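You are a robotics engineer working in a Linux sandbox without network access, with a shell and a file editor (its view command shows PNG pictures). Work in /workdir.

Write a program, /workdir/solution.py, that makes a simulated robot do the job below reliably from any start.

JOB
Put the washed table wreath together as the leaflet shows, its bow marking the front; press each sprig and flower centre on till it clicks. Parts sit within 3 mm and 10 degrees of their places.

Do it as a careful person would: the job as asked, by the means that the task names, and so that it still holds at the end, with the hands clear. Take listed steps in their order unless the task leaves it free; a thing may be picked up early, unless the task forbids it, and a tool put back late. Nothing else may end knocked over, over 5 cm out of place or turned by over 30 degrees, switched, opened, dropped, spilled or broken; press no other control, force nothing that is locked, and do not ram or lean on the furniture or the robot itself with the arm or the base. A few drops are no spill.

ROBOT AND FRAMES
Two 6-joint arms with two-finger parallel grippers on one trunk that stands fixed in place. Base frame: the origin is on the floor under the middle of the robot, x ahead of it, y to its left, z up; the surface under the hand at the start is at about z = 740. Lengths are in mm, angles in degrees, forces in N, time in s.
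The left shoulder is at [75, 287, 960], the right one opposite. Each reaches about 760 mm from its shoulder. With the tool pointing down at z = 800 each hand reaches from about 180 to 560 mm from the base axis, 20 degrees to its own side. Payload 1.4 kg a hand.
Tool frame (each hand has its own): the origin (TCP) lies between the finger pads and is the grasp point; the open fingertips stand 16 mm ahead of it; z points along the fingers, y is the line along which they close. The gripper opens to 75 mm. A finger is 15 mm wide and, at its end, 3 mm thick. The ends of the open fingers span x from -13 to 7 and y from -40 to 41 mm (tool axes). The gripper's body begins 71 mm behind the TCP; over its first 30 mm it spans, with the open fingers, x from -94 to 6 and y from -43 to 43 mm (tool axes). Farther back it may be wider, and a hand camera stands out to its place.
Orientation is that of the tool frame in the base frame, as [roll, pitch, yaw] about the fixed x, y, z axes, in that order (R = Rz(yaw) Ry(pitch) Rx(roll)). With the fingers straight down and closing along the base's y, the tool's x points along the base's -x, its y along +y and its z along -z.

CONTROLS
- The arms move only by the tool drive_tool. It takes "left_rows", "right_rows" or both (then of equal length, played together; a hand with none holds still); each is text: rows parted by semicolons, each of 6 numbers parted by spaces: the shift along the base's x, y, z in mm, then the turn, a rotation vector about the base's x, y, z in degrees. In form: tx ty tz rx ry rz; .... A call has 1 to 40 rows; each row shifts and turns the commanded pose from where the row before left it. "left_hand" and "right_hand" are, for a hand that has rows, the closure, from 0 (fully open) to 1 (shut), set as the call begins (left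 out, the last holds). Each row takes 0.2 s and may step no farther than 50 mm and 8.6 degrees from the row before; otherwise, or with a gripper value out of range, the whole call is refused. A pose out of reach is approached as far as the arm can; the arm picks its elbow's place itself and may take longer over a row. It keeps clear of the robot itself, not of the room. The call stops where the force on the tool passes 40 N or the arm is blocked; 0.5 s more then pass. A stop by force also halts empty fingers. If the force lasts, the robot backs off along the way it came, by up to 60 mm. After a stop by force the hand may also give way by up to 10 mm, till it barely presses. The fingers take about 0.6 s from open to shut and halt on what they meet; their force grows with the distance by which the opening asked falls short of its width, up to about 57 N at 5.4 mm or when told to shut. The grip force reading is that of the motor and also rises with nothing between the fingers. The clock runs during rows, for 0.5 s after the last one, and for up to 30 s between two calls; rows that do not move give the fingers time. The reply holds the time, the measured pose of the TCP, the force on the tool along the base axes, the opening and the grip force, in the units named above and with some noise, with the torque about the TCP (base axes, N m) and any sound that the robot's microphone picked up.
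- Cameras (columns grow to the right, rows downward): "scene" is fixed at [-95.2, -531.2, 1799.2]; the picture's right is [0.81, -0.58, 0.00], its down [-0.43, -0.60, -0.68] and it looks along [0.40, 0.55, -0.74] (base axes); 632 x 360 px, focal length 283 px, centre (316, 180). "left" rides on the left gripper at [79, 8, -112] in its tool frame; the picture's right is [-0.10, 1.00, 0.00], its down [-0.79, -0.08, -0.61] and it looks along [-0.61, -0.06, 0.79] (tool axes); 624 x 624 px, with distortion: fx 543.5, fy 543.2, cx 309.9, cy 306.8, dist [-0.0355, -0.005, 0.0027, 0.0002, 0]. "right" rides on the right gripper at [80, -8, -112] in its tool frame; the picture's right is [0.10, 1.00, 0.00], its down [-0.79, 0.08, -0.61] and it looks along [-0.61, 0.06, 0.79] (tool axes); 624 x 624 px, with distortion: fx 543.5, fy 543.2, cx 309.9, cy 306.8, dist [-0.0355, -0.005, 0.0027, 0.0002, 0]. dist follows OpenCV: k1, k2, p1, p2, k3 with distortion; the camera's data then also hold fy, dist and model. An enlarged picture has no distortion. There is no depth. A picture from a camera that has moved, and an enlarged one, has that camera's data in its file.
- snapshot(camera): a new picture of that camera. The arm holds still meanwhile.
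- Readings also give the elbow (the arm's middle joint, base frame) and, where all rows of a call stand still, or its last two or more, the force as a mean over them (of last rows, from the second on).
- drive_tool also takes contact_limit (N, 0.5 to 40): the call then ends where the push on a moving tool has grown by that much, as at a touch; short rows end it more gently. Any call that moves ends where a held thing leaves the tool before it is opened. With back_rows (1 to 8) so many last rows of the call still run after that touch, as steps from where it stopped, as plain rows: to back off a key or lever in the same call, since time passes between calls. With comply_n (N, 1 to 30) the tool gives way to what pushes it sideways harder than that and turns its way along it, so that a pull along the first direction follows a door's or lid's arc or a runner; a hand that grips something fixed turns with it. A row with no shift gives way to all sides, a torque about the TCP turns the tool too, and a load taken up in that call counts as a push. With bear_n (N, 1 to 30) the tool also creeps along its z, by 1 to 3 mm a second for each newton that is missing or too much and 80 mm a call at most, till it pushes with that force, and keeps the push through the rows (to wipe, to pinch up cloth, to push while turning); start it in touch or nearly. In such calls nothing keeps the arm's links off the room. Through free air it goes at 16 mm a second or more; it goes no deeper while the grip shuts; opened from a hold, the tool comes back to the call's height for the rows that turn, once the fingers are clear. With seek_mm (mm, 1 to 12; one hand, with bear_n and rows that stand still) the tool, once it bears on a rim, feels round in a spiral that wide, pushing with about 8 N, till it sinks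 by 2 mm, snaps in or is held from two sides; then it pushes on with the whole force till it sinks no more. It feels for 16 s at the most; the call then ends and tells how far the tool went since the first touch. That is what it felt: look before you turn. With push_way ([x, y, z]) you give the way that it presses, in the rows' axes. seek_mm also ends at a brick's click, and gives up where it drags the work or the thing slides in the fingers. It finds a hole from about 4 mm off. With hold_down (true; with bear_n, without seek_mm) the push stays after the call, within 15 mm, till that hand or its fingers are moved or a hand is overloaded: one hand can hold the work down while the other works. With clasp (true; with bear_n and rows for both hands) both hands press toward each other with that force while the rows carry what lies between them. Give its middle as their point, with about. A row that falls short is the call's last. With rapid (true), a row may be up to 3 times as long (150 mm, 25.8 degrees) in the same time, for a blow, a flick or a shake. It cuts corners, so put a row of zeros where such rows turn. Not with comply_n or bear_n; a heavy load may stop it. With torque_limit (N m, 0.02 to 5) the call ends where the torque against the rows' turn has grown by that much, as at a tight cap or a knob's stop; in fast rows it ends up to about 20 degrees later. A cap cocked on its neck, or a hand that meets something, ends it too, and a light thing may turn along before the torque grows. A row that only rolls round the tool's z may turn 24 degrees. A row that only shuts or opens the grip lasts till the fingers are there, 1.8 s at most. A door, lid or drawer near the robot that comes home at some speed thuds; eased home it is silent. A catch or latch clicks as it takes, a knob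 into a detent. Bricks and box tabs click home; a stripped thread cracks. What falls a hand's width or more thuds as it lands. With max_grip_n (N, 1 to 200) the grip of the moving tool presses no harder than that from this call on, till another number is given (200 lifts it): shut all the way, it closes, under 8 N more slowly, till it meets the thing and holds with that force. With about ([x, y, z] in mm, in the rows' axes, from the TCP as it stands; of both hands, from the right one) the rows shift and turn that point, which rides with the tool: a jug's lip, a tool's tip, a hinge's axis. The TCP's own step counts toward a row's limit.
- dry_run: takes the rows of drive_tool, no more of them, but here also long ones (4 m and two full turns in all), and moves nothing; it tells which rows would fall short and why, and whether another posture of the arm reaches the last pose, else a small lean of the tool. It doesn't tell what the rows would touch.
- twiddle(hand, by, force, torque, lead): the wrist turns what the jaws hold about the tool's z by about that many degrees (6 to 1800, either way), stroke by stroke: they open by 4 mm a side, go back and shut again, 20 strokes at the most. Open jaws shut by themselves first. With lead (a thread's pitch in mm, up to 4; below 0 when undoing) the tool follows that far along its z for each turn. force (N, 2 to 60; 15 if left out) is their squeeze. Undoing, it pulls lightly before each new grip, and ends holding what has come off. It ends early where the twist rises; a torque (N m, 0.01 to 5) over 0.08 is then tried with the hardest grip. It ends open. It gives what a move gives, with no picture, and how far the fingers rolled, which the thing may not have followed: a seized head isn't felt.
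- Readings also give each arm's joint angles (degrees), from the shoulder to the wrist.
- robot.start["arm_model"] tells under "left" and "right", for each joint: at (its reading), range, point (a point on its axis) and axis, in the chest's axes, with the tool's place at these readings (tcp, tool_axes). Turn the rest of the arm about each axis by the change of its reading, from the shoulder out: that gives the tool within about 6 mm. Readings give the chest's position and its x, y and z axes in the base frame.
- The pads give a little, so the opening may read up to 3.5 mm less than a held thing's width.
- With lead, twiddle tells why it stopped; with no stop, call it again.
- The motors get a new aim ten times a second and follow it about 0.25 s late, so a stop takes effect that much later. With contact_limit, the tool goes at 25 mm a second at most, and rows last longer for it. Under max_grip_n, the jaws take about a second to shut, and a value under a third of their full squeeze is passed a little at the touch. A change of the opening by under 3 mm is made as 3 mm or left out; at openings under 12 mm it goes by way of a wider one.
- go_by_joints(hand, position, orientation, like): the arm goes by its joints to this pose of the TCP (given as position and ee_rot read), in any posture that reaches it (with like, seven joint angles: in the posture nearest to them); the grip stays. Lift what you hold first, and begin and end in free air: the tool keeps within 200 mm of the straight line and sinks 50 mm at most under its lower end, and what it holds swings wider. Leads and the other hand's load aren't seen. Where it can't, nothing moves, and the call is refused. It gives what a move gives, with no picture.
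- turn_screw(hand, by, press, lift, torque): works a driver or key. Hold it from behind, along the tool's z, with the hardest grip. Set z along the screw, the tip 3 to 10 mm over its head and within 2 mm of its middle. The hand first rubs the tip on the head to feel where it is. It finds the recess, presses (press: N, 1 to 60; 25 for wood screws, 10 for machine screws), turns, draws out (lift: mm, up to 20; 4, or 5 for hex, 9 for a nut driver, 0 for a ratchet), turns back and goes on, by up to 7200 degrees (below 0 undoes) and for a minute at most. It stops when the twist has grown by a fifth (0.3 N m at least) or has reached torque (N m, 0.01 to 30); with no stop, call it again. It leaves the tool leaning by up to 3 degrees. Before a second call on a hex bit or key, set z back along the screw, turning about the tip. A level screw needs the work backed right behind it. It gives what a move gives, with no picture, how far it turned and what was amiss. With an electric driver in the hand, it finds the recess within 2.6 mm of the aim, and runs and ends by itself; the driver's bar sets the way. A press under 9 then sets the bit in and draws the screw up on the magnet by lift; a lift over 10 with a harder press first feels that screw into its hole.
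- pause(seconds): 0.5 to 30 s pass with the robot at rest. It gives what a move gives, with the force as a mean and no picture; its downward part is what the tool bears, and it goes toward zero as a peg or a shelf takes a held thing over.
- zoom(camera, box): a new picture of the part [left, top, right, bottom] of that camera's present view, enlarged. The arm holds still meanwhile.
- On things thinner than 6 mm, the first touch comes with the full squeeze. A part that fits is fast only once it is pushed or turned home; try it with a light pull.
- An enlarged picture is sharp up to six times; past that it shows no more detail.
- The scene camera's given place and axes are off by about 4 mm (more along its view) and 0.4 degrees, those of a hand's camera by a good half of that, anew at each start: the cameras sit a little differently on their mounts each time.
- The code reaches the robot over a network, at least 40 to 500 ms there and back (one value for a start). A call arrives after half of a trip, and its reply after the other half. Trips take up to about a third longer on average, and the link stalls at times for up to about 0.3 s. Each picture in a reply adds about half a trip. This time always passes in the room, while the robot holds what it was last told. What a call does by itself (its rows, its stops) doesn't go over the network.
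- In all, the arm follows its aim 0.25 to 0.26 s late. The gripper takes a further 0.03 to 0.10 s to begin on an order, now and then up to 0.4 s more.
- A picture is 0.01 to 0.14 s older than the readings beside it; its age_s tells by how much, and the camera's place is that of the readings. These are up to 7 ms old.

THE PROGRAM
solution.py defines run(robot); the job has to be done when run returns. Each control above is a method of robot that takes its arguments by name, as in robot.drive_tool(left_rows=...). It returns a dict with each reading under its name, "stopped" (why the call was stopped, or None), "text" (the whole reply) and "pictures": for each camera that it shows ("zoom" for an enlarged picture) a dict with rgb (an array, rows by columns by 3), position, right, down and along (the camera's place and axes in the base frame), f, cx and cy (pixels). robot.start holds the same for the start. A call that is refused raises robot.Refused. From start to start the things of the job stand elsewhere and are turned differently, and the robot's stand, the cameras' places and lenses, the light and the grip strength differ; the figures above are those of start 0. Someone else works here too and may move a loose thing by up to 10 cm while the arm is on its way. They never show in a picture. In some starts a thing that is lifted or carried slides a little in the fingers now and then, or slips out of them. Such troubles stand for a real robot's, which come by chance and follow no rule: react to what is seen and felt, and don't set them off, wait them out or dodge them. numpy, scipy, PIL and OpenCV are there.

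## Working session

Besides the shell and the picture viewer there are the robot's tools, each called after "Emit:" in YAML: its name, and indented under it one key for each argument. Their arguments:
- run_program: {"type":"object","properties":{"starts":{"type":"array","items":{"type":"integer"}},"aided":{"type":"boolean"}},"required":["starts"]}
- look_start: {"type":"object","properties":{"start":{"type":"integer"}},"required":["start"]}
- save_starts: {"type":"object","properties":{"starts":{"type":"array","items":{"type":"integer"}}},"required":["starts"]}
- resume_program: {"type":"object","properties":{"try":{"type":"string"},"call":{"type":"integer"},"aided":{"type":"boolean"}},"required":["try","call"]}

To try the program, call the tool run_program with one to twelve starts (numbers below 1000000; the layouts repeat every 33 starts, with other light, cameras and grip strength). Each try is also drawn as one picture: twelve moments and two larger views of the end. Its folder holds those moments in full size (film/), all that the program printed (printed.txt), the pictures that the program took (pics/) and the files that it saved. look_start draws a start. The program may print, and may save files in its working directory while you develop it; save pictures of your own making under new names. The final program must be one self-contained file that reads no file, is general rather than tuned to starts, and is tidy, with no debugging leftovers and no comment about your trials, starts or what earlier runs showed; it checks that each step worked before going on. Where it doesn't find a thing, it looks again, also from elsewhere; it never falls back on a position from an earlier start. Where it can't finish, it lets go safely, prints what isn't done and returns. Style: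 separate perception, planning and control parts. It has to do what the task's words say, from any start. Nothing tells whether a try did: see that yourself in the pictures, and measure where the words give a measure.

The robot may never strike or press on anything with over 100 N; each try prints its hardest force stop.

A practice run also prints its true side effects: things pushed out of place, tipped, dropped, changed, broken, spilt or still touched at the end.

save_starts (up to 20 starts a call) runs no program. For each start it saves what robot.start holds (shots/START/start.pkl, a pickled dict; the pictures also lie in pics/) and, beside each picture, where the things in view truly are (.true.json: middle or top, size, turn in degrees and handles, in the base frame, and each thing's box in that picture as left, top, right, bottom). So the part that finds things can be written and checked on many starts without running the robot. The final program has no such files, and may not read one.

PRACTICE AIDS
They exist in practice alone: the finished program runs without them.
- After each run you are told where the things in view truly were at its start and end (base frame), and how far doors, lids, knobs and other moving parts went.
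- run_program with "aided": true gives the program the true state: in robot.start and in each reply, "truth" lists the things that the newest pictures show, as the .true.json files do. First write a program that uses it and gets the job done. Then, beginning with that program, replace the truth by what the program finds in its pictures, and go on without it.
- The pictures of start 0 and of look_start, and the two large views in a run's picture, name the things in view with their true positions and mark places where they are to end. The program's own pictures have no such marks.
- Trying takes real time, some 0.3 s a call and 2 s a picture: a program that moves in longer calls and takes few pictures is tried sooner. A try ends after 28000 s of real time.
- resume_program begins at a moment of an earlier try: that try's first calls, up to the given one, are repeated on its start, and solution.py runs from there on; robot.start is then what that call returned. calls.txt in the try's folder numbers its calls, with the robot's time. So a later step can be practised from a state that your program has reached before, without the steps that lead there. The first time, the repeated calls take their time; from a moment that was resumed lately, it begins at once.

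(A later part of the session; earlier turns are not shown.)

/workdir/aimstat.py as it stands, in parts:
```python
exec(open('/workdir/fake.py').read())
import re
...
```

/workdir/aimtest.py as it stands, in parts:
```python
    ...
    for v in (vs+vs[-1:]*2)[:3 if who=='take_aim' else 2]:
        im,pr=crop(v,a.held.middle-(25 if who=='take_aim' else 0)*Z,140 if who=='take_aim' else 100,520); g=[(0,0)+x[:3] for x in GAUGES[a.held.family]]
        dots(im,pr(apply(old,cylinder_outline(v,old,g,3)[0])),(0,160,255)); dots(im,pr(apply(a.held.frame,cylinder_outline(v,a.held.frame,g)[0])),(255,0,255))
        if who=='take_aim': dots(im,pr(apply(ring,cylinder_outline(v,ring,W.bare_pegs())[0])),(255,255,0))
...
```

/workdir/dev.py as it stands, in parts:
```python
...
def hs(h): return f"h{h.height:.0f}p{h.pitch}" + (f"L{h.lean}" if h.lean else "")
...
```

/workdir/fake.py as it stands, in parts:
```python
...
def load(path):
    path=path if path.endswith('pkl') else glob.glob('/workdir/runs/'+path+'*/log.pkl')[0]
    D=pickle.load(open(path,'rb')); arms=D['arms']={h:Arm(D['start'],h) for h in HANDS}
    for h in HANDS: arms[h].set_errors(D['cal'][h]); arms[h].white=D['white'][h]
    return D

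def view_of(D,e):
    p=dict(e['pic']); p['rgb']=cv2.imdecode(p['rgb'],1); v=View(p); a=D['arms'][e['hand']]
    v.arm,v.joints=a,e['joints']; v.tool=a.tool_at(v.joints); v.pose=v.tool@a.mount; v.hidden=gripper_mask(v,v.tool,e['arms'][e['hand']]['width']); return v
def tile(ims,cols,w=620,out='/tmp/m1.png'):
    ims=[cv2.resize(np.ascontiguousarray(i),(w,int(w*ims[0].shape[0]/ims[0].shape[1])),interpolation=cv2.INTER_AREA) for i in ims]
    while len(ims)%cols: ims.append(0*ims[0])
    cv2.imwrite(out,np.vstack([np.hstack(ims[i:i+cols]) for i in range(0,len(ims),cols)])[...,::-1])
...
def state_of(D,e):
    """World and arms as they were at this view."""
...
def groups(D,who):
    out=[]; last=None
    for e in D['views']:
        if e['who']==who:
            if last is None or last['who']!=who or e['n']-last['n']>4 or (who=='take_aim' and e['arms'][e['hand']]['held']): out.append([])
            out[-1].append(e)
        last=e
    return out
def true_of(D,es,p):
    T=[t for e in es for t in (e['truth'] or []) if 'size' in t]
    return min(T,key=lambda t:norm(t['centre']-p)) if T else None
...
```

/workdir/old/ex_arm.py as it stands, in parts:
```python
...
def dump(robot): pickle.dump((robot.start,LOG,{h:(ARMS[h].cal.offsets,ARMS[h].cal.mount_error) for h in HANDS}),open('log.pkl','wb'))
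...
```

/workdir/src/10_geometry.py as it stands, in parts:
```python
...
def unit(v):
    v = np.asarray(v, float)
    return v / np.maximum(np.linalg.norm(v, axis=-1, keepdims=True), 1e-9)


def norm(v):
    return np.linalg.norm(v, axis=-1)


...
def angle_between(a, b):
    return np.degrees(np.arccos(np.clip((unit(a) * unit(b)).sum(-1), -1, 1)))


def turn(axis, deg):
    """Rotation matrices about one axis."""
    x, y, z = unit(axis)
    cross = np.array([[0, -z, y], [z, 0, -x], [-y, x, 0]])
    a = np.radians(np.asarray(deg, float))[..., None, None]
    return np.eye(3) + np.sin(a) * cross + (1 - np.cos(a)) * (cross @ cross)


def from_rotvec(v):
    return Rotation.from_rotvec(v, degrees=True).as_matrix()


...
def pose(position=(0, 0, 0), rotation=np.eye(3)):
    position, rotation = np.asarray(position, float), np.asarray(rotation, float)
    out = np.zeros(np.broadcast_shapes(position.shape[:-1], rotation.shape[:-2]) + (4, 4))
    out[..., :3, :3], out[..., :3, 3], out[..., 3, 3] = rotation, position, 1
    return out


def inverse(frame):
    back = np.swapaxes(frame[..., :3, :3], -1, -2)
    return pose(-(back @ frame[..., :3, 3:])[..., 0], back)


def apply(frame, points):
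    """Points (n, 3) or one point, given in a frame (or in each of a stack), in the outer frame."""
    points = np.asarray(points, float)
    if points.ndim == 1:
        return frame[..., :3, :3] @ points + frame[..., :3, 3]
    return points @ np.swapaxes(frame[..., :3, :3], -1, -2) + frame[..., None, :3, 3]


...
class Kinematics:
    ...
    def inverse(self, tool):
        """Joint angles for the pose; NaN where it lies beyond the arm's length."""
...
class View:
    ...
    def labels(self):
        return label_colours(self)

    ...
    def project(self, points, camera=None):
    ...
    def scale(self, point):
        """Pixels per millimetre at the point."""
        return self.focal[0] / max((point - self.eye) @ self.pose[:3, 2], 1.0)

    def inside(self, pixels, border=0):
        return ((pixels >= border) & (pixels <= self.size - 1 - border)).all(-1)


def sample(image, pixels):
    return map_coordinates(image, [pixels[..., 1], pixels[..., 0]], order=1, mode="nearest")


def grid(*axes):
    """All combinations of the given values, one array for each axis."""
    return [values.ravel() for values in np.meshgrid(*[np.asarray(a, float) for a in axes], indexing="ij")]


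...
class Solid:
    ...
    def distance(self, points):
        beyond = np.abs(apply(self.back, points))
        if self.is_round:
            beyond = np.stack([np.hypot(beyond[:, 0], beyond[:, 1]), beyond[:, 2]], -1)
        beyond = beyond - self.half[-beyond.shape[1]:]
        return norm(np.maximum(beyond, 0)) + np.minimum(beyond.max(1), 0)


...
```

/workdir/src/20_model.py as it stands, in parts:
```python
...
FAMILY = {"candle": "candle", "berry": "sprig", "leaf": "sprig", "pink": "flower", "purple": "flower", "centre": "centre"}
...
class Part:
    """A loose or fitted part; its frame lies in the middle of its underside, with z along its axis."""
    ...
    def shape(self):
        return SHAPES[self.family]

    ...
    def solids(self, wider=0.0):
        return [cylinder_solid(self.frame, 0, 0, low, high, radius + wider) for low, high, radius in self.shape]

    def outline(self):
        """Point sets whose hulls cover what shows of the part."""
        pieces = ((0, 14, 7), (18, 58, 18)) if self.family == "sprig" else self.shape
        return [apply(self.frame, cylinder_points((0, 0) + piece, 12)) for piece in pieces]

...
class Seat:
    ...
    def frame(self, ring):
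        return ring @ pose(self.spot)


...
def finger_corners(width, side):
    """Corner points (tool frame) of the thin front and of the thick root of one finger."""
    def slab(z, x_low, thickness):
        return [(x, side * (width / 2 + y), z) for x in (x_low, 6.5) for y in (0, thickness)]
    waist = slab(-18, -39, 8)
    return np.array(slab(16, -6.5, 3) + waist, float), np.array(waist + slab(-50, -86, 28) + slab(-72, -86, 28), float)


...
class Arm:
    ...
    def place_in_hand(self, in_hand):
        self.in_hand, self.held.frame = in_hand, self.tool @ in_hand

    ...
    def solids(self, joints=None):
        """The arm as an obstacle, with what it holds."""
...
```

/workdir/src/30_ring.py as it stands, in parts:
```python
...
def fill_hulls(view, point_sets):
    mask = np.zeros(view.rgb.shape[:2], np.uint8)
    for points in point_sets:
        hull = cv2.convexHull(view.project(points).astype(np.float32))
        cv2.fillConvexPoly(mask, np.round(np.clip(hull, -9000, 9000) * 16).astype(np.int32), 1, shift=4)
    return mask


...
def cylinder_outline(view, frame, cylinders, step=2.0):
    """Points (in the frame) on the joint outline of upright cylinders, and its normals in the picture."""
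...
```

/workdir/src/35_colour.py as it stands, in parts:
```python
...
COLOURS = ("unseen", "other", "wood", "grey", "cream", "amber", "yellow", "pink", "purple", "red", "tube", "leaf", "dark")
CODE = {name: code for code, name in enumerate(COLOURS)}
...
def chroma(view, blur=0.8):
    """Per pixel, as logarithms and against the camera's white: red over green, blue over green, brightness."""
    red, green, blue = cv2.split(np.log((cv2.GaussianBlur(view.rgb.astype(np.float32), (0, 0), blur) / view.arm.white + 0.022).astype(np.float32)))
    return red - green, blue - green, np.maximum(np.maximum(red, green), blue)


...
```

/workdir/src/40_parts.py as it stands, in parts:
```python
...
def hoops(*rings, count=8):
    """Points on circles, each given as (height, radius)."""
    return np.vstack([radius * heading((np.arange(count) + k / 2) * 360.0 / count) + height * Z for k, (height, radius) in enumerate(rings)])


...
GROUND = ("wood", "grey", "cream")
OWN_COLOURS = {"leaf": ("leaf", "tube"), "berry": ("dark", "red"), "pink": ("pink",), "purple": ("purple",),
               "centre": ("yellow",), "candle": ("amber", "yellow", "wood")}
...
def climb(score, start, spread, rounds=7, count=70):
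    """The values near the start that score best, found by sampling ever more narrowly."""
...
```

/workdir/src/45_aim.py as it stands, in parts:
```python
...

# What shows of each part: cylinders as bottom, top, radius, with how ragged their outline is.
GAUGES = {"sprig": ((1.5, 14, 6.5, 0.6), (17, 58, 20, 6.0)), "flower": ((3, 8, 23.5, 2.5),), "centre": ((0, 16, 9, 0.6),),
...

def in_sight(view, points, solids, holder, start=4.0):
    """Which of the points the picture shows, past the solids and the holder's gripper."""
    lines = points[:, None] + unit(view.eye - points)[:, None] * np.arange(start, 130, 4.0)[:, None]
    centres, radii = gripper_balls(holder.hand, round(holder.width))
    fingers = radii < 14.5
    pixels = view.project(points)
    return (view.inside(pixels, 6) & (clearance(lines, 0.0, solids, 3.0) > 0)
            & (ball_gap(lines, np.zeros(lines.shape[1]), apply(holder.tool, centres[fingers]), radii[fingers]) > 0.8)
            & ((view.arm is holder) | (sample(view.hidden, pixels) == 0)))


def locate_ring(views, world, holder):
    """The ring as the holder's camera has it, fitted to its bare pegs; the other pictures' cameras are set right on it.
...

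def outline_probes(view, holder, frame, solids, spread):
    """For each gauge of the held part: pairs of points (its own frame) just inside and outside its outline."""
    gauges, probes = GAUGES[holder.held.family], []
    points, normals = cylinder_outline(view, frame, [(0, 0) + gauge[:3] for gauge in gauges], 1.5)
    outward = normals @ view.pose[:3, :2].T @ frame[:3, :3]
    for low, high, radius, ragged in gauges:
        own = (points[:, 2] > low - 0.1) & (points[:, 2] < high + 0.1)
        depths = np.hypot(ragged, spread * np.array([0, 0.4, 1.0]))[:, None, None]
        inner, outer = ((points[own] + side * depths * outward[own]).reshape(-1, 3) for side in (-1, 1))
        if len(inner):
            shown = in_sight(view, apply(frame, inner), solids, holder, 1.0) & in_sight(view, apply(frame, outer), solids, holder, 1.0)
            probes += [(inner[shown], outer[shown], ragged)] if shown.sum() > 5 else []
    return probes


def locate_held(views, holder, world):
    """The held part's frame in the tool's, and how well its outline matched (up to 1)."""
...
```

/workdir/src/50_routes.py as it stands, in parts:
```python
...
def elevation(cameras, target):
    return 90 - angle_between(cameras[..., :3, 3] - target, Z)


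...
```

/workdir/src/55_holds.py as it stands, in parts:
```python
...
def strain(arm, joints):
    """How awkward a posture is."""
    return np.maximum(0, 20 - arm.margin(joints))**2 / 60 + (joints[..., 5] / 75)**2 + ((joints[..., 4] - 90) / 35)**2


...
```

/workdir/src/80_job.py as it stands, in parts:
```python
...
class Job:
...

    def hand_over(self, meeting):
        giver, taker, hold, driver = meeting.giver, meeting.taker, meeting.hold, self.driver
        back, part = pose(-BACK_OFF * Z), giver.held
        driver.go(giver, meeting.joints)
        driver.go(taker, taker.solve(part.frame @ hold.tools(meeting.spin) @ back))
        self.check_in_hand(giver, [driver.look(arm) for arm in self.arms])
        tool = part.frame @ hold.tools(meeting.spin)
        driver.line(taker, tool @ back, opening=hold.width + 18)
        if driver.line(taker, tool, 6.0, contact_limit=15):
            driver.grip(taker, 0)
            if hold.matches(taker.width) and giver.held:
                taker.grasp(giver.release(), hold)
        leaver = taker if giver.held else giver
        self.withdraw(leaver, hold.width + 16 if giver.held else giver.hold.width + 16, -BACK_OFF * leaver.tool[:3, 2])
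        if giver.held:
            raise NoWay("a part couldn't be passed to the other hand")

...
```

View /tmp/m1.png

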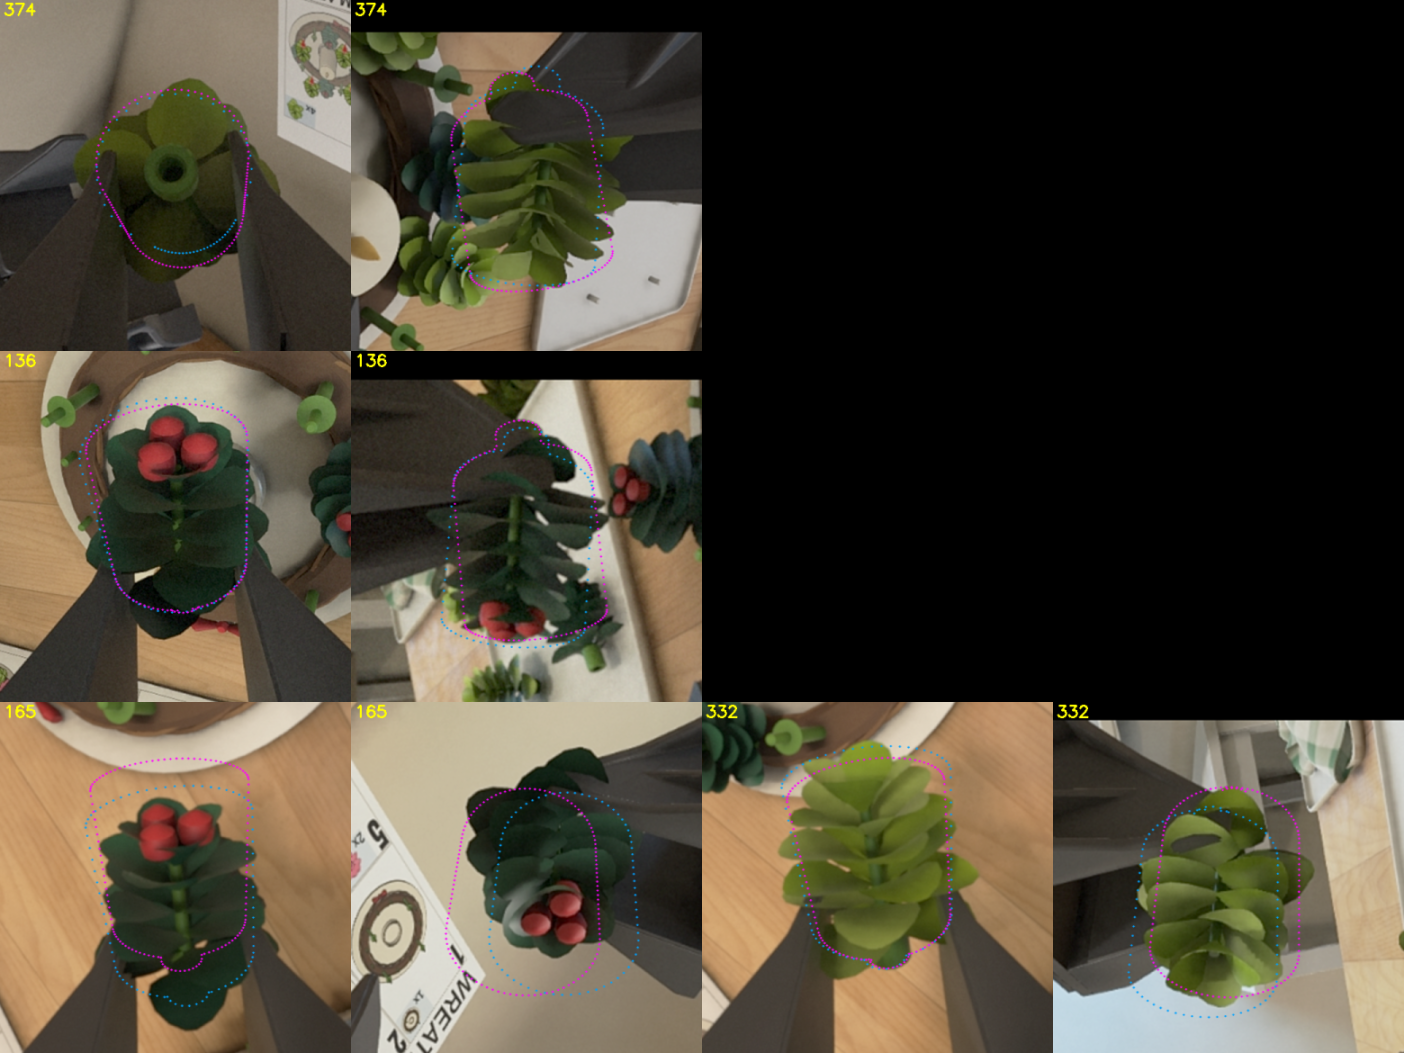

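```bash
cd /workdir && cat > /tmp/held.py <<'E'
exec(open('/workdir/fake.py').read())
# dataset of in-hand cases, cropped light
cases=[]
for run in ['018_start%d'%s for s in range(33,41)]:
    D=load(run)
    for who in ('take_aim','hand_over'):
        for es in groups(D,who):
            W,a=state_of(D,es[-1]); T=true_of(D,es,a.held.middle)
            i=[id(e) for e in D['views']].index(id(es[0]))
            cases.append(dict(run=run,who=who,n=es[-1]['n'],kind=a.held.kind,views=len(es),prev=D['views'][i-1]['who'],T=T))
pickle.dump(cases,open('/tmp/cases.pkl','wb')); print(Counter((c['who'],c['kind']) for c in cases))
E
python3 /tmp/held.py; cat > /tmp/avg.py <<'E'
exec(open('/workdir/fake.py').read())
acc={}
uu,vv=np.meshgrid(np.arange(-40,40.1,.5),np.arange(50,-50.1,-.5))
for run in ['018_start%d'%s for s in range(33,40)]:
    D=load(run)
    for who in ('take_aim','hand_over'):
      for es in groups(D,who):
        W,a=state_of(D,es[-1]); T=true_of(D,es,a.held.middle)
        if a.held.family=='candle' or T is None or norm(a.held.middle-T['centre']-D['off'])>7 or abs(angle_between(a.held.axis,Z)-T['tilt'])>4: continue
        vs=[view_of(D,e) for e in es]
        if who=='take_aim':
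            if len(vs)<2: continue
            locate_ring(vs,W,a); a.place_in_hand(locate_held(vs,a,W)[0])
        p=a.held
        for v in vs:
            if who=='hand_over' and v.arm is not a: continue
            s=unit(v.eye-p.middle); th=angle_between(s,p.axis); eu=unit(np.cross(p.axis,s)); ev=np.cross(s,eu)
            px=v.project(p.middle+uu[...,None]*eu+vv[...,None]*ev)
            own=np.isin(v.labels,[CODE[c] for c in OWN_COLOURS[p.kind]+(('tube',) if p.family=='sprig' else ())]).astype(np.float32)
            hid=fill_hulls(v,[apply(a.tool,c) for sd in(-1,1) for c in finger_corners(a.width,sd)]+[o for q in W.fitted+W.loose if q.kind==p.kind for o in q.outline()])
            ok=(sample(hid,px)==0)&v.inside(px)&(sample(v.hidden,px)==0 if v.arm is not a else True)
            k=(p.kind if p.family=='sprig' else p.family,int(min(th,149)//30 if p.family=='sprig' else (th>50))); A=acc.setdefault(k,[0,0,[]]); A[0]=A[0]+sample(own,px)*ok; A[1]=A[1]+ok; A[2].append(th)
ims=[]
for k in sorted(acc):
    A=acc[k]; m=(A[0]+A[0][:,::-1])/(A[1]+A[1][:,::-1]+1e-3); im=cv2.resize(cv2.applyColorMap((m*255).astype(np.uint8),cv2.COLORMAP_JET)[...,::-1],None,fx=2,fy=2)
    im[::20]//=2; im[:,::20]//=2; cv2.putText(im,f"{k[0]} {np.mean(A[2]):.0f} n{len(A[2])}",(4,16),0,0.6,(255,255,255),1); ims.append(im)
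pickle.dump(acc,open('/tmp/acc.pkl','wb')); tile(ims,5,300)
E
python3 /tmp/avg.py
```

```text
Counter({('take_aim', 'leaf'): 42, ('take_aim', 'berry'): 36, ('hand_over', 'berry'): 29, ('hand_over', 'leaf'): 23, ('take_aim', 'centre'): 22, ('take_aim', 'pink'): 17, ('take_aim', 'purple'): 16, ('take_aim', 'candle'): 8})
```

View /tmp/m1.png

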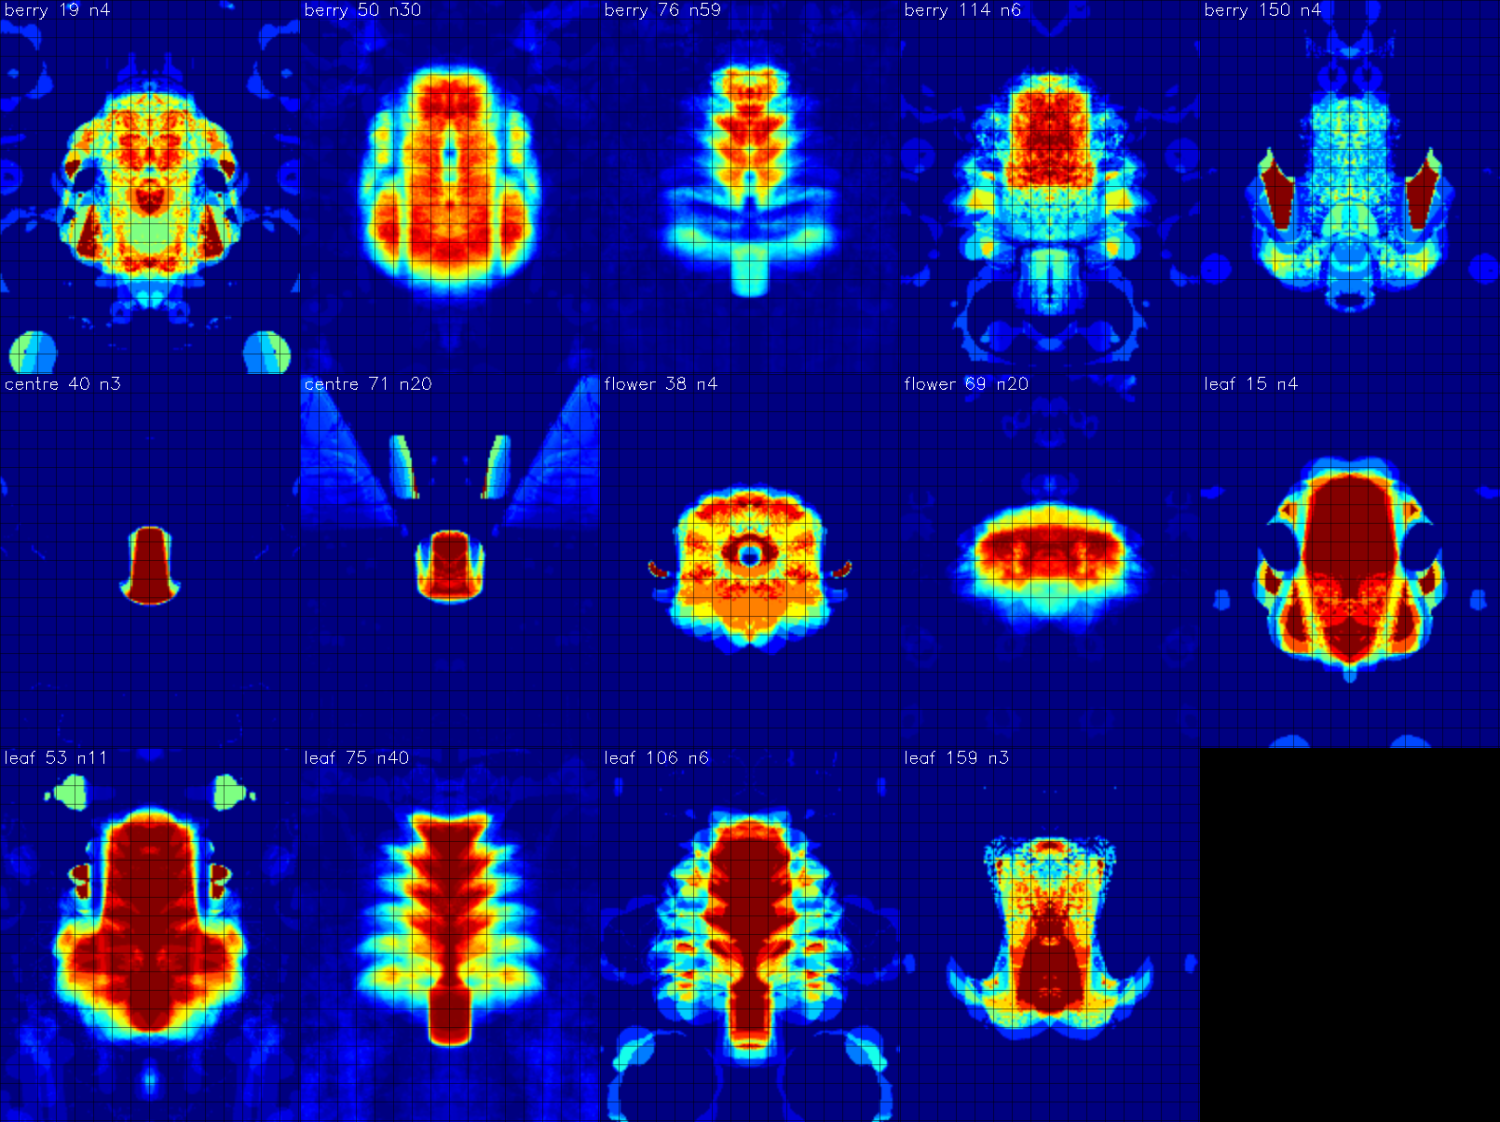

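```bash
cd /workdir && cat runs/018_start*/printed.txt | grep cpu; cat > /tmp/col.py <<'E'
exec(open('/workdir/fake.py').read())
S={}
for run in ['018_start%d'%s for s in range(33,41)]:
    D=load(run)
    for es in groups(D,'take_aim'):
        W,a=state_of(D,es[-1]); T=true_of(D,es,a.held.middle)
        if T is None or len(es)<2 or norm(a.held.middle-T['centre']-D['off'])>6 or T['tilt']>4: continue
        p=a.held
        for e in es:
            v=view_of(D,e); hid=fill_hulls(v,[apply(a.tool,c) for sd in(-1,1) for c in finger_corners(a.width+0,sd)]); hid=cv2.dilate(hid,np.ones((15,15)))|v.hidden
            ch=np.dstack(chroma(v))
            for name,pts in {'sprig':[('f',hoops((28,5),(55,5))),('t',hoops((4,3),(7,3)))],'flower':[('f',hoops((4,17)))],'centre':[('f',hoops((3,5),(12,5)))],'candle':[('f',hoops((5,20),(80,20)))]}[p.family]:
                if name=='t' and (v.arm is a or elevation(v.pose,p.frame[:3,3])>22): continue
                m=(fill_hulls(v,[apply(p.frame,pts)])>0)&(hid==0)
                if m.sum()>30:
                    i=np.random.randint(0,m.sum(),300); S.setdefault((p.kind,name),[]).append(np.c_[ch[m][i],v.labels[m][i]])
            m=(fill_hulls(v,[apply(a.tool,c) for sd in(-1,1) for c in finger_corners(a.width+0,sd)[1:]])>0)
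            if m.sum()>30: i=np.random.randint(0,m.sum(),100); S.setdefault(('finger',''),[]).append(np.c_[ch[m][i],v.labels[m][i]])
np.set_printoptions(precision=2)
for k,A in sorted(S.items()):
    A=np.vstack(A); c=Counter(A[:,3].astype(int)); print(k,{COLOURS[i]:round(n/len(A),2) for i,n in c.most_common(5)},*[np.percentile(A[:,j],[5,25,75,95]) for j in range(3)])
    if k==('berry','f'): B=A[A[:,3]==1]; print('   other',*[np.percentile(B[:,j],[5,25,75,95]) for j in range(3)])
E
python3 /tmp/col.py
```

```text
cpu 86 wall 1773 views 146 calls 722 [1, 4, 2, 0, 0]
cpu 64 wall 1403 views 139 calls 585 [1, 4, 4, 4, 0]
cpu 63 wall 1966 views 150 calls 865 [1, 4, 4, 4, 1]
cpu 57 wall 1061 views 110 calls 388 [1, 3, 0, 0, 0]
cpu 88 wall 2169 views 154 calls 927 [1, 4, 4, 4, 0]
cpu 79 wall 1978 views 175 calls 895 [1, 4, 4, 4, 4]
cpu 59 wall 1190 views 118 calls 490 [1, 4, 4, 2, 0]
cpu 15 wall 352 views 36 calls 123 [0, 0, 0, 0, 0]
('berry', 'f') {'dark': 0.6, 'leaf': 0.23, 'other': 0.09, 'red': 0.06, 'grey': 0.01} [-0.64 -0.49 -0.24  0.94] [-0.68 -0.46 -0.22  0.  ] [-3.12 -2.75 -2.17 -1.55]
   other [-0.23 -0.14  0.    0.48] [-0.37 -0.25 -0.06  0.05] [-3.2  -2.42 -1.81 -1.44]
('berry', 't') {'leaf': 0.52, 'tube': 0.44, 'dark': 0.02, 'other': 0.02, 'grey': 0.01} [-0.45 -0.4  -0.27 -0.19] [-1.03 -0.91 -0.76 -0.57] [-1.69 -1.44 -1.12 -0.93]
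('candle', 'f') {'wood': 0.46, 'cream': 0.37, 'grey': 0.16, 'other': 0.01, 'amber': 0.0} [0.   0.05 0.13 0.18] [-0.28 -0.22 -0.1  -0.03] [-1.02 -0.64 -0.31 -0.06]
('centre', 'f') {'yellow': 1.0} [0.21 0.24 0.33 0.36] [-1.89 -1.73 -1.4  -1.2 ] [-1.59 -0.79 -0.48 -0.28]
('finger', '') {'unseen': 0.5, 'other': 0.47, 'grey': 0.02, 'wood': 0.01, 'cream': 0.01} [-0.07  0.01  0.12  0.18] [-0.2  -0.12  0.04  0.15] [-2.59 -2.06 -1.62 -0.51]
('leaf', 'f') {'leaf': 0.95, 'other': 0.03, 'tube': 0.01, 'grey': 0.01, 'cream': 0.0} [-0.43 -0.31 -0.2  -0.13] [-1.51 -1.27 -0.83 -0.42] [-2.3  -1.93 -1.48 -1.11]
('leaf', 't') {'leaf': 0.52, 'tube': 0.42, 'wood': 0.03, 'other': 0.02, 'cream': 0.01} [-0.5  -0.42 -0.25 -0.15] [-1.08 -0.95 -0.8  -0.44] [-1.74 -1.54 -1.13 -0.8 ]
('pink', 'f') {'pink': 0.71, 'red': 0.22, 'other': 0.05, 'grey': 0.01, 'wood': 0.0} [0.45 0.6  0.73 0.88] [0.03 0.18 0.27 0.34] [-1.39 -1.15 -0.77 -0.42]
('purple', 'f') {'purple': 0.97, 'other': 0.02, 'pink': 0.01, 'grey': 0.0, 'wood': 0.0} [0.12 0.19 0.26 0.35] [0.42 0.62 0.76 0.86] [-2.04 -1.38 -0.71 -0.23]
```

```bash
cd /workdir && python3 - <<'E'
s=open('src/45_aim.py').read()
a=s.index('# What shows of each part'); b=s.index('def in_sight')
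s=s[:a]+'''# What shows of each part: convex pieces, with how ragged their outline is, and the colours that they have.
GAUGES = {"sprig": [(hoops((1.5, 6.5), (15, 6.5), count=24), 0.6), (hoops((15, 9), (19, 22.5), (37, 18), (61, 10), count=24), 5.0)],
          "flower": [(hoops((1.5, 9), (4, 23), (8, 23), count=24), 2.5)], "centre": [(hoops((0, 9), (16, 9), count=24), 0.6)],
          "candle": [(hoops((2, 24.8), (87.5, 24.8), count=48), 0.6)]}
GAUGE_COLOURS = {**OWN_COLOURS, "berry": ("dark", "red", "leaf", "tube"), "pink": ("pink", "red"), "candle": GROUND}


'''+s[b:]
a=s.index('def outline_probes')
s=s[:a]+'''def hull_outline(view, frame, points, step):
    """Evenly spaced points on the outline of a convex body, and the outward directions there, all in its frame."""
    pixels = view.project(apply(frame, points))
    loop = cv2.convexHull(pixels.astype(np.float32), returnPoints=False)[:, 0]
    loop = np.r_[loop, loop[0]]
    length = np.r_[0, np.cumsum(norm(np.diff(pixels[loop], axis=0)))] / view.scale(frame[:3, 3])
    marks = np.arange(0, length[-1], step)

    def along(values, lead):
        return np.stack([np.interp((marks + lead) % length[-1], length, column) for column in values[loop].T], -1)
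    normals = unit(along(pixels, 0.5) - along(pixels, -0.5))[:, ::-1] * [1, -1]
    return along(points, 0), normals @ view.pose[:3, :2].T @ frame[:3, :3]


class HeldSight:
    """One picture of a held part, to be asked how well poses of that part fit it."""

    def __init__(self, view, holder, world):
        part, self.view, self.scale = holder.held, view, view.scale(holder.held.middle)
        self.gauges = GAUGES[part.family]
        nearer = [other for other in world.fitted if norm(other.middle - view.eye) < norm(part.middle - view.eye) and other.length > 99]
        covered = fill_hulls(view, [apply(holder.tool, corners) for side in (-1, 1) for corners in finger_corners(holder.width, side)]
                             + [points for other in nearer for points in other.outline()])
        seen = (cv2.distanceTransform(1 - covered, cv2.DIST_L2, 3) > 1.2 * self.scale) & ~view.hidden
        own = np.isin(view.labels, [CODE[name] for name in GAUGE_COLOURS[part.kind]])
        layers = np.dstack([seen, own, np.dstack(chroma(view)) * [2, 2, 1]]).astype(np.float32)
        self.layers = [cv2.GaussianBlur(layer, (0, 0), 0.2 * self.scale) for layer in (layers[..., :2], layers[..., 2:])]

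    def probes(self, frame, spread):
        """For each piece: pairs of points (the part's frame) just inside and outside its outline, and their weight."""
        found = []
        for index, (body, ragged) in enumerate(self.gauges):
            step = max(1.5, spread, ragged / 2)
            points, outward = hull_outline(self.view, frame, body, step)
            for other, rough in self.gauges[:index] + self.gauges[index + 1:]:
                hull = cv2.convexHull(self.view.project(apply(frame, other)).astype(np.float32))
                free = np.array([cv2.pointPolygonTest(hull, pixel, True) for pixel in self.view.project(apply(frame, points))]) < -0.6 * rough * self.scale
                points, outward = points[free], outward[free]
            depths = np.hypot(ragged * np.array([0.4, 1.0, 1.4]), spread * np.array([0.3, 0.6, 1.0]))[:, None, None]
            pairs = np.stack([points - depths * outward, points + depths * outward]).reshape(2, -1, 3)
            found += [(pairs, ragged < 1, step / 3 / (2.5 + 1.2 * ragged))] if len(points) else []
        return found

    def match(self, frames, probes):
        """For each frame: how much of the outline shows a step out of the part's colours, and how much of it is in sight."""
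        matched, asked = np.zeros((2, len(frames)))
        for pairs, clean, weight in probes:
            pixels = [self.view.project(apply(frames, points)).astype(np.float32) for points in pairs]
            (inner, outer), tints = ([cv2.remap(layer, at, None, cv2.INTER_LINEAR) for at in pixels] for layer in self.layers)
            step = np.maximum(1 - outer[..., 1], clean * np.minimum(norm(tints[0] - tints[1]) / 0.4, 1))
            seen = weight * inner[..., 0] * outer[..., 0]
            matched, asked = matched + (seen * inner[..., 1] * step).sum(1), asked + seen.sum(1)
        return matched, asked


def locate_held(views, holder, world):
    """The held part's frame in the tool's, and the share of its outline that matched.
    It is most likely where it was thought to be, but may have slid and turned between the pads."""
    sights = [HeldSight(view, holder, world) for view in views]
    pivot, tool = pose(apply(holder.in_hand, holder.hold.height * Z)), holder.tool
    slack = np.array([2.2, 0.7, 2.2, 2.0, 2.5, 2.0])

    def in_hand(values):
        return pivot @ pose(values[..., :3], from_rotvec(values[..., 3:])) @ inverse(pivot) @ holder.in_hand

    def matcher(values, spread):
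        probes = [sight.probes(tool @ in_hand(values), spread) for sight in sights]
        return lambda trials: np.sum([sight.match(tool @ in_hand(trials), own) for sight, own in zip(sights, probes)], 0)

    def scorer(values, spread):
        match = matcher(values, spread)

        def score(trials):
            (matched, asked), strain = match(trials), (trials / slack)**2
            return matched - 0.3 * asked - 0.5 * strain[:, 1::2].sum(1) - 3 * np.log1p(strain[:, ::2].sum(1) / 3)
        return score

    def refine(values):
        for spread, reach in ((3.0, 1.0), (1.3, 0.5)):
            values, worth = climb(scorer(values, spread), values, slack * reach, 8, 120)
        return worth, values

    slips = []
    for swing in np.arange(-48, 49, 8):
        trials = np.stack(grid(np.arange(-33, 34, 3), [0], np.arange(-33, 34, 3), [0], [swing], [0]), 1)
        trials = trials[np.min([solid.distance(apply(inverse(in_hand(trials)), pivot[:3, 3])) for solid in Part(holder.held.kind, pose()).solids()], 0) < 4]
        worths = scorer(np.r_[0, 0, 0, 0, swing, 0], 4.0)(trials)
        slips.append((worths.max(), trials[worths.argmax()]))
    starts = [np.zeros(6)] + [values for _, values in sorted(slips, key=lambda slip: -slip[0])[:2]]
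    values = max(map(refine, starts), key=lambda fit: fit[0])[1]
    matched, asked = matcher(values, 1.3)(values[None])[:, 0]
    return in_hand(values), float(matched / (asked + 3))
'''
open('src/45_aim.py','w').write(s)
s=open('aimtest.py').read()
s=s.replace("g=[(0,0)+x[:3] for x in GAUGES[a.held.family]]","hs=HeldSight(v,a,W); ol=lambda f,sp: np.vstack([p[0].mean(0)[:p[0].shape[1]//3] for p in hs.probes(f,sp)])").replace("cylinder_outline(v,old,g,3)[0]","ol(old,3)").replace("cylinder_outline(v,a.held.frame,g)[0]","ol(a.held.frame,1)")
open('aimtest.py','w').write(s)
E
cat > /tmp/heldstat.py <<'E'
exec(open('/workdir/fake.py').read())
import multiprocessing as mp
slip=float(sys.argv[1]) if len(sys.argv)>1 else 0
def one(run):
    D=load(run); out=[]; rng=np.random.default_rng(1)
    for who in ('take_aim','hand_over'):
      for es in groups(D,who):
        W,a=state_of(D,es[-1]); T=true_of(D,es,a.held.middle); i=[id(e) for e in D['views']].index(id(es[0]))
        if T is None or len(es)<2 or norm(a.held.middle-T['centre']-D['off'])>40 or (D['views'][i-1]['who']=='take_aim' and a.held.family=='sprig'): continue
        vs=[view_of(D,e) for e in es]; sh=0
        if who=='take_aim': sh=locate_ring(vs,W,a)[1]
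        def err(): return np.r_[(a.held.middle-T['centre']-D['off'])@a.tool[:3,:3],angle_between(a.held.axis,Z)-T['tilt']]
        e0=err()
        if slip:
            pv=pose(apply(a.in_hand,a.hold.height*Z)); r=a.held.radius
            a.place_in_hand(pv@pose(a.in_hand[:3,2]*rng.uniform(-1,1)*min(a.held.length/3,25)*slip+np.cross(Y,a.in_hand[:3,2])*rng.uniform(-.6,.6)*r*slip,turn(Y,rng.uniform(-25,25)*slip))@inverse(pv)@a.in_hand)
        t=time.time(); ih,w=locate_held(vs,a,W); a.place_in_hand(ih); out.append((run[-2:],es[-1]['n'],who,a.held.kind,len(vs),w,sh,e0,err(),time.time()-t))
    return out
with mp.Pool(2) as P: R=sum(P.map(one,['018_start%d'%s for s in range(33,41)],1),[])
pickle.dump(R,open('/tmp/hs.pkl','wb'))
for who in ('take_aim','hand_over'):
  for k in FAMILY:
    A=[r for r in R if r[2]==who and r[3]==k]
    if A: print(who,k,len(A),'worth',np.round(np.percentile([r[5] for r in A],[0,10,50]),2).tolist(),'med|e|',np.median(np.abs([r[7] for r in A]),0),'->',np.median(np.abs([r[8] for r in A]),0),'90%',np.percentile(np.abs([r[7] for r in A]),90,0),'->',np.percentile(np.abs([r[8] for r in A]),90,0),f'{np.mean([r[9] for r in A]):.1f}s')
for r in R:
    if norm(r[8][:3])>4.5 or abs(r[8][3])>5: print(*r[:5],f'{r[5]:.2f}',r[7],r[8])
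E
python3 /tmp/heldstat.py
```

```text
take_aim candle 8 worth [0.73, 0.8, 0.85] med|e| [1.5 0.5 0.8 0.4] -> [0.5 0.3 0.5 0.3] 90% [ 4.   1.  10.5  0.9] -> [0.9 0.9 1.  0.6] 1.3s
take_aim berry 31 worth [0.43, 0.46, 0.5] med|e| [1.  0.4 1.7 1.3] -> [0.5 0.5 0.5 0.7] 90% [3.9 1.3 3.8 3.8] -> [1.4 1.3 1.5 2.6] 0.6s
take_aim leaf 18 worth [0.43, 0.53, 0.62] med|e| [2.  0.9 1.1 1. ] -> [1.1 0.6 0.5 0.8] 90% [5.9 3.1 2.3 5.2] -> [2.5 2.8 1.2 4. ] 0.6s
take_aim pink 8 worth [0.57, 0.57, 0.64] med|e| [1.4 0.7 0.9 3. ] -> [0.9 0.5 0.4 2. ] 90% [ 1.9  0.9  3.7 10.3] -> [2.7 0.7 0.9 4.1] 0.4s
take_aim purple 8 worth [0.41, 0.42, 0.61] med|e| [1.4 0.4 1.2 0.4] -> [0.8 0.5 1.  0.4] 90% [4.6 1.6 8.1 2.2] -> [5.  1.7 7.  1.5] 0.4s
take_aim centre 12 worth [0.36, 0.48, 0.65] med|e| [0.9 0.5 1.6 0.5] -> [1.2 0.4 1.1 0.6] 90% [ 3.   1.4  7.5 11.8] -> [ 1.4  1.6  1.7 10.9] 0.3s
hand_over berry 29 worth [0.36, 0.46, 0.56] med|e| [2.1 1.  1.  1.2] -> [1.2 0.8 1.2 1.4] 90% [4.1 2.2 2.9 2.9] -> [3.1 2.2 3.5 2.5] 0.4s
hand_over leaf 21 worth [0.45, 0.53, 0.59] med|e| [1.5 1.3 1.5 1.4] -> [0.9 1.  1.2 1.7] 90% [2.9 2.4 3.5 2.4] -> [1.9 2.4 3.7 2.2] 0.4s
33 675 take_aim leaf 2 0.44 [10.5 -0.7 -2.5 -9.9] [ 7.  -0.8 -1.7 -7.9]
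34 203 hand_over berry 2 0.55 [-1.9 -1.5  0.7 -0.1] [-2.3 -1.7  3.6  0.8]
34 421 hand_over leaf 2 0.64 [-0.8 -2.7  3.5  2.4] [ 0.  -2.4  5.3  2.1]
35 592 take_aim purple 2 0.42 [-6.5  1.6  8.7 -4.9] [-6.9  1.6  7.9 -3.6]
35 643 take_aim purple 2 0.41 [-3.8  0.3  7.9 -1. ] [-4.2  0.4  6.6  0.1]
35 733 take_aim pink 2 0.58 [ 0.6 -0.7  3.5 -9.7] [-1.1 -0.7  0.3 -6. ]
35 106 hand_over berry 2 0.51 [-5.   0.7  3.7  3. ] [-3.2  0.7  4.2  2.2]
35 351 hand_over leaf 2 0.59 [-2.4  2.7  3.2 -1.8] [-1.9  2.8  3.8 -1.5]
36 214 take_aim berry 3 0.47 [ 0.4 -0.3 -3.8 -8.9] [ 2.7 -0.1 -1.8 -7.1]
37 384 take_aim leaf 2 0.43 [ -2.2  -4.3   0.3 -15.5] [  0.8  -3.4  -0.1 -13.1]
37 809 take_aim centre 2 0.36 [ -3.1   1.3   8.  -11. ] [ -3.3   1.6   7.9 -10.9]
37 891 take_aim centre 3 0.72 [ -3.5   1.4   8.4 -11.9] [  1.2   1.4   1.  -10.4]
37 905 take_aim centre 2 0.56 [  2.7  -0.1   0.9 -12. ] [  1.2   0.3   0.9 -12. ]
37 472 hand_over leaf 2 0.58 [-5.8  1.3  4.1 -1.7] [-3.3  1.3  3.4 -1.8]
39 118 hand_over berry 2 0.43 [-5.8  1.2  6.4  2.1] [-5.   1.1  6.4  1.9]
```

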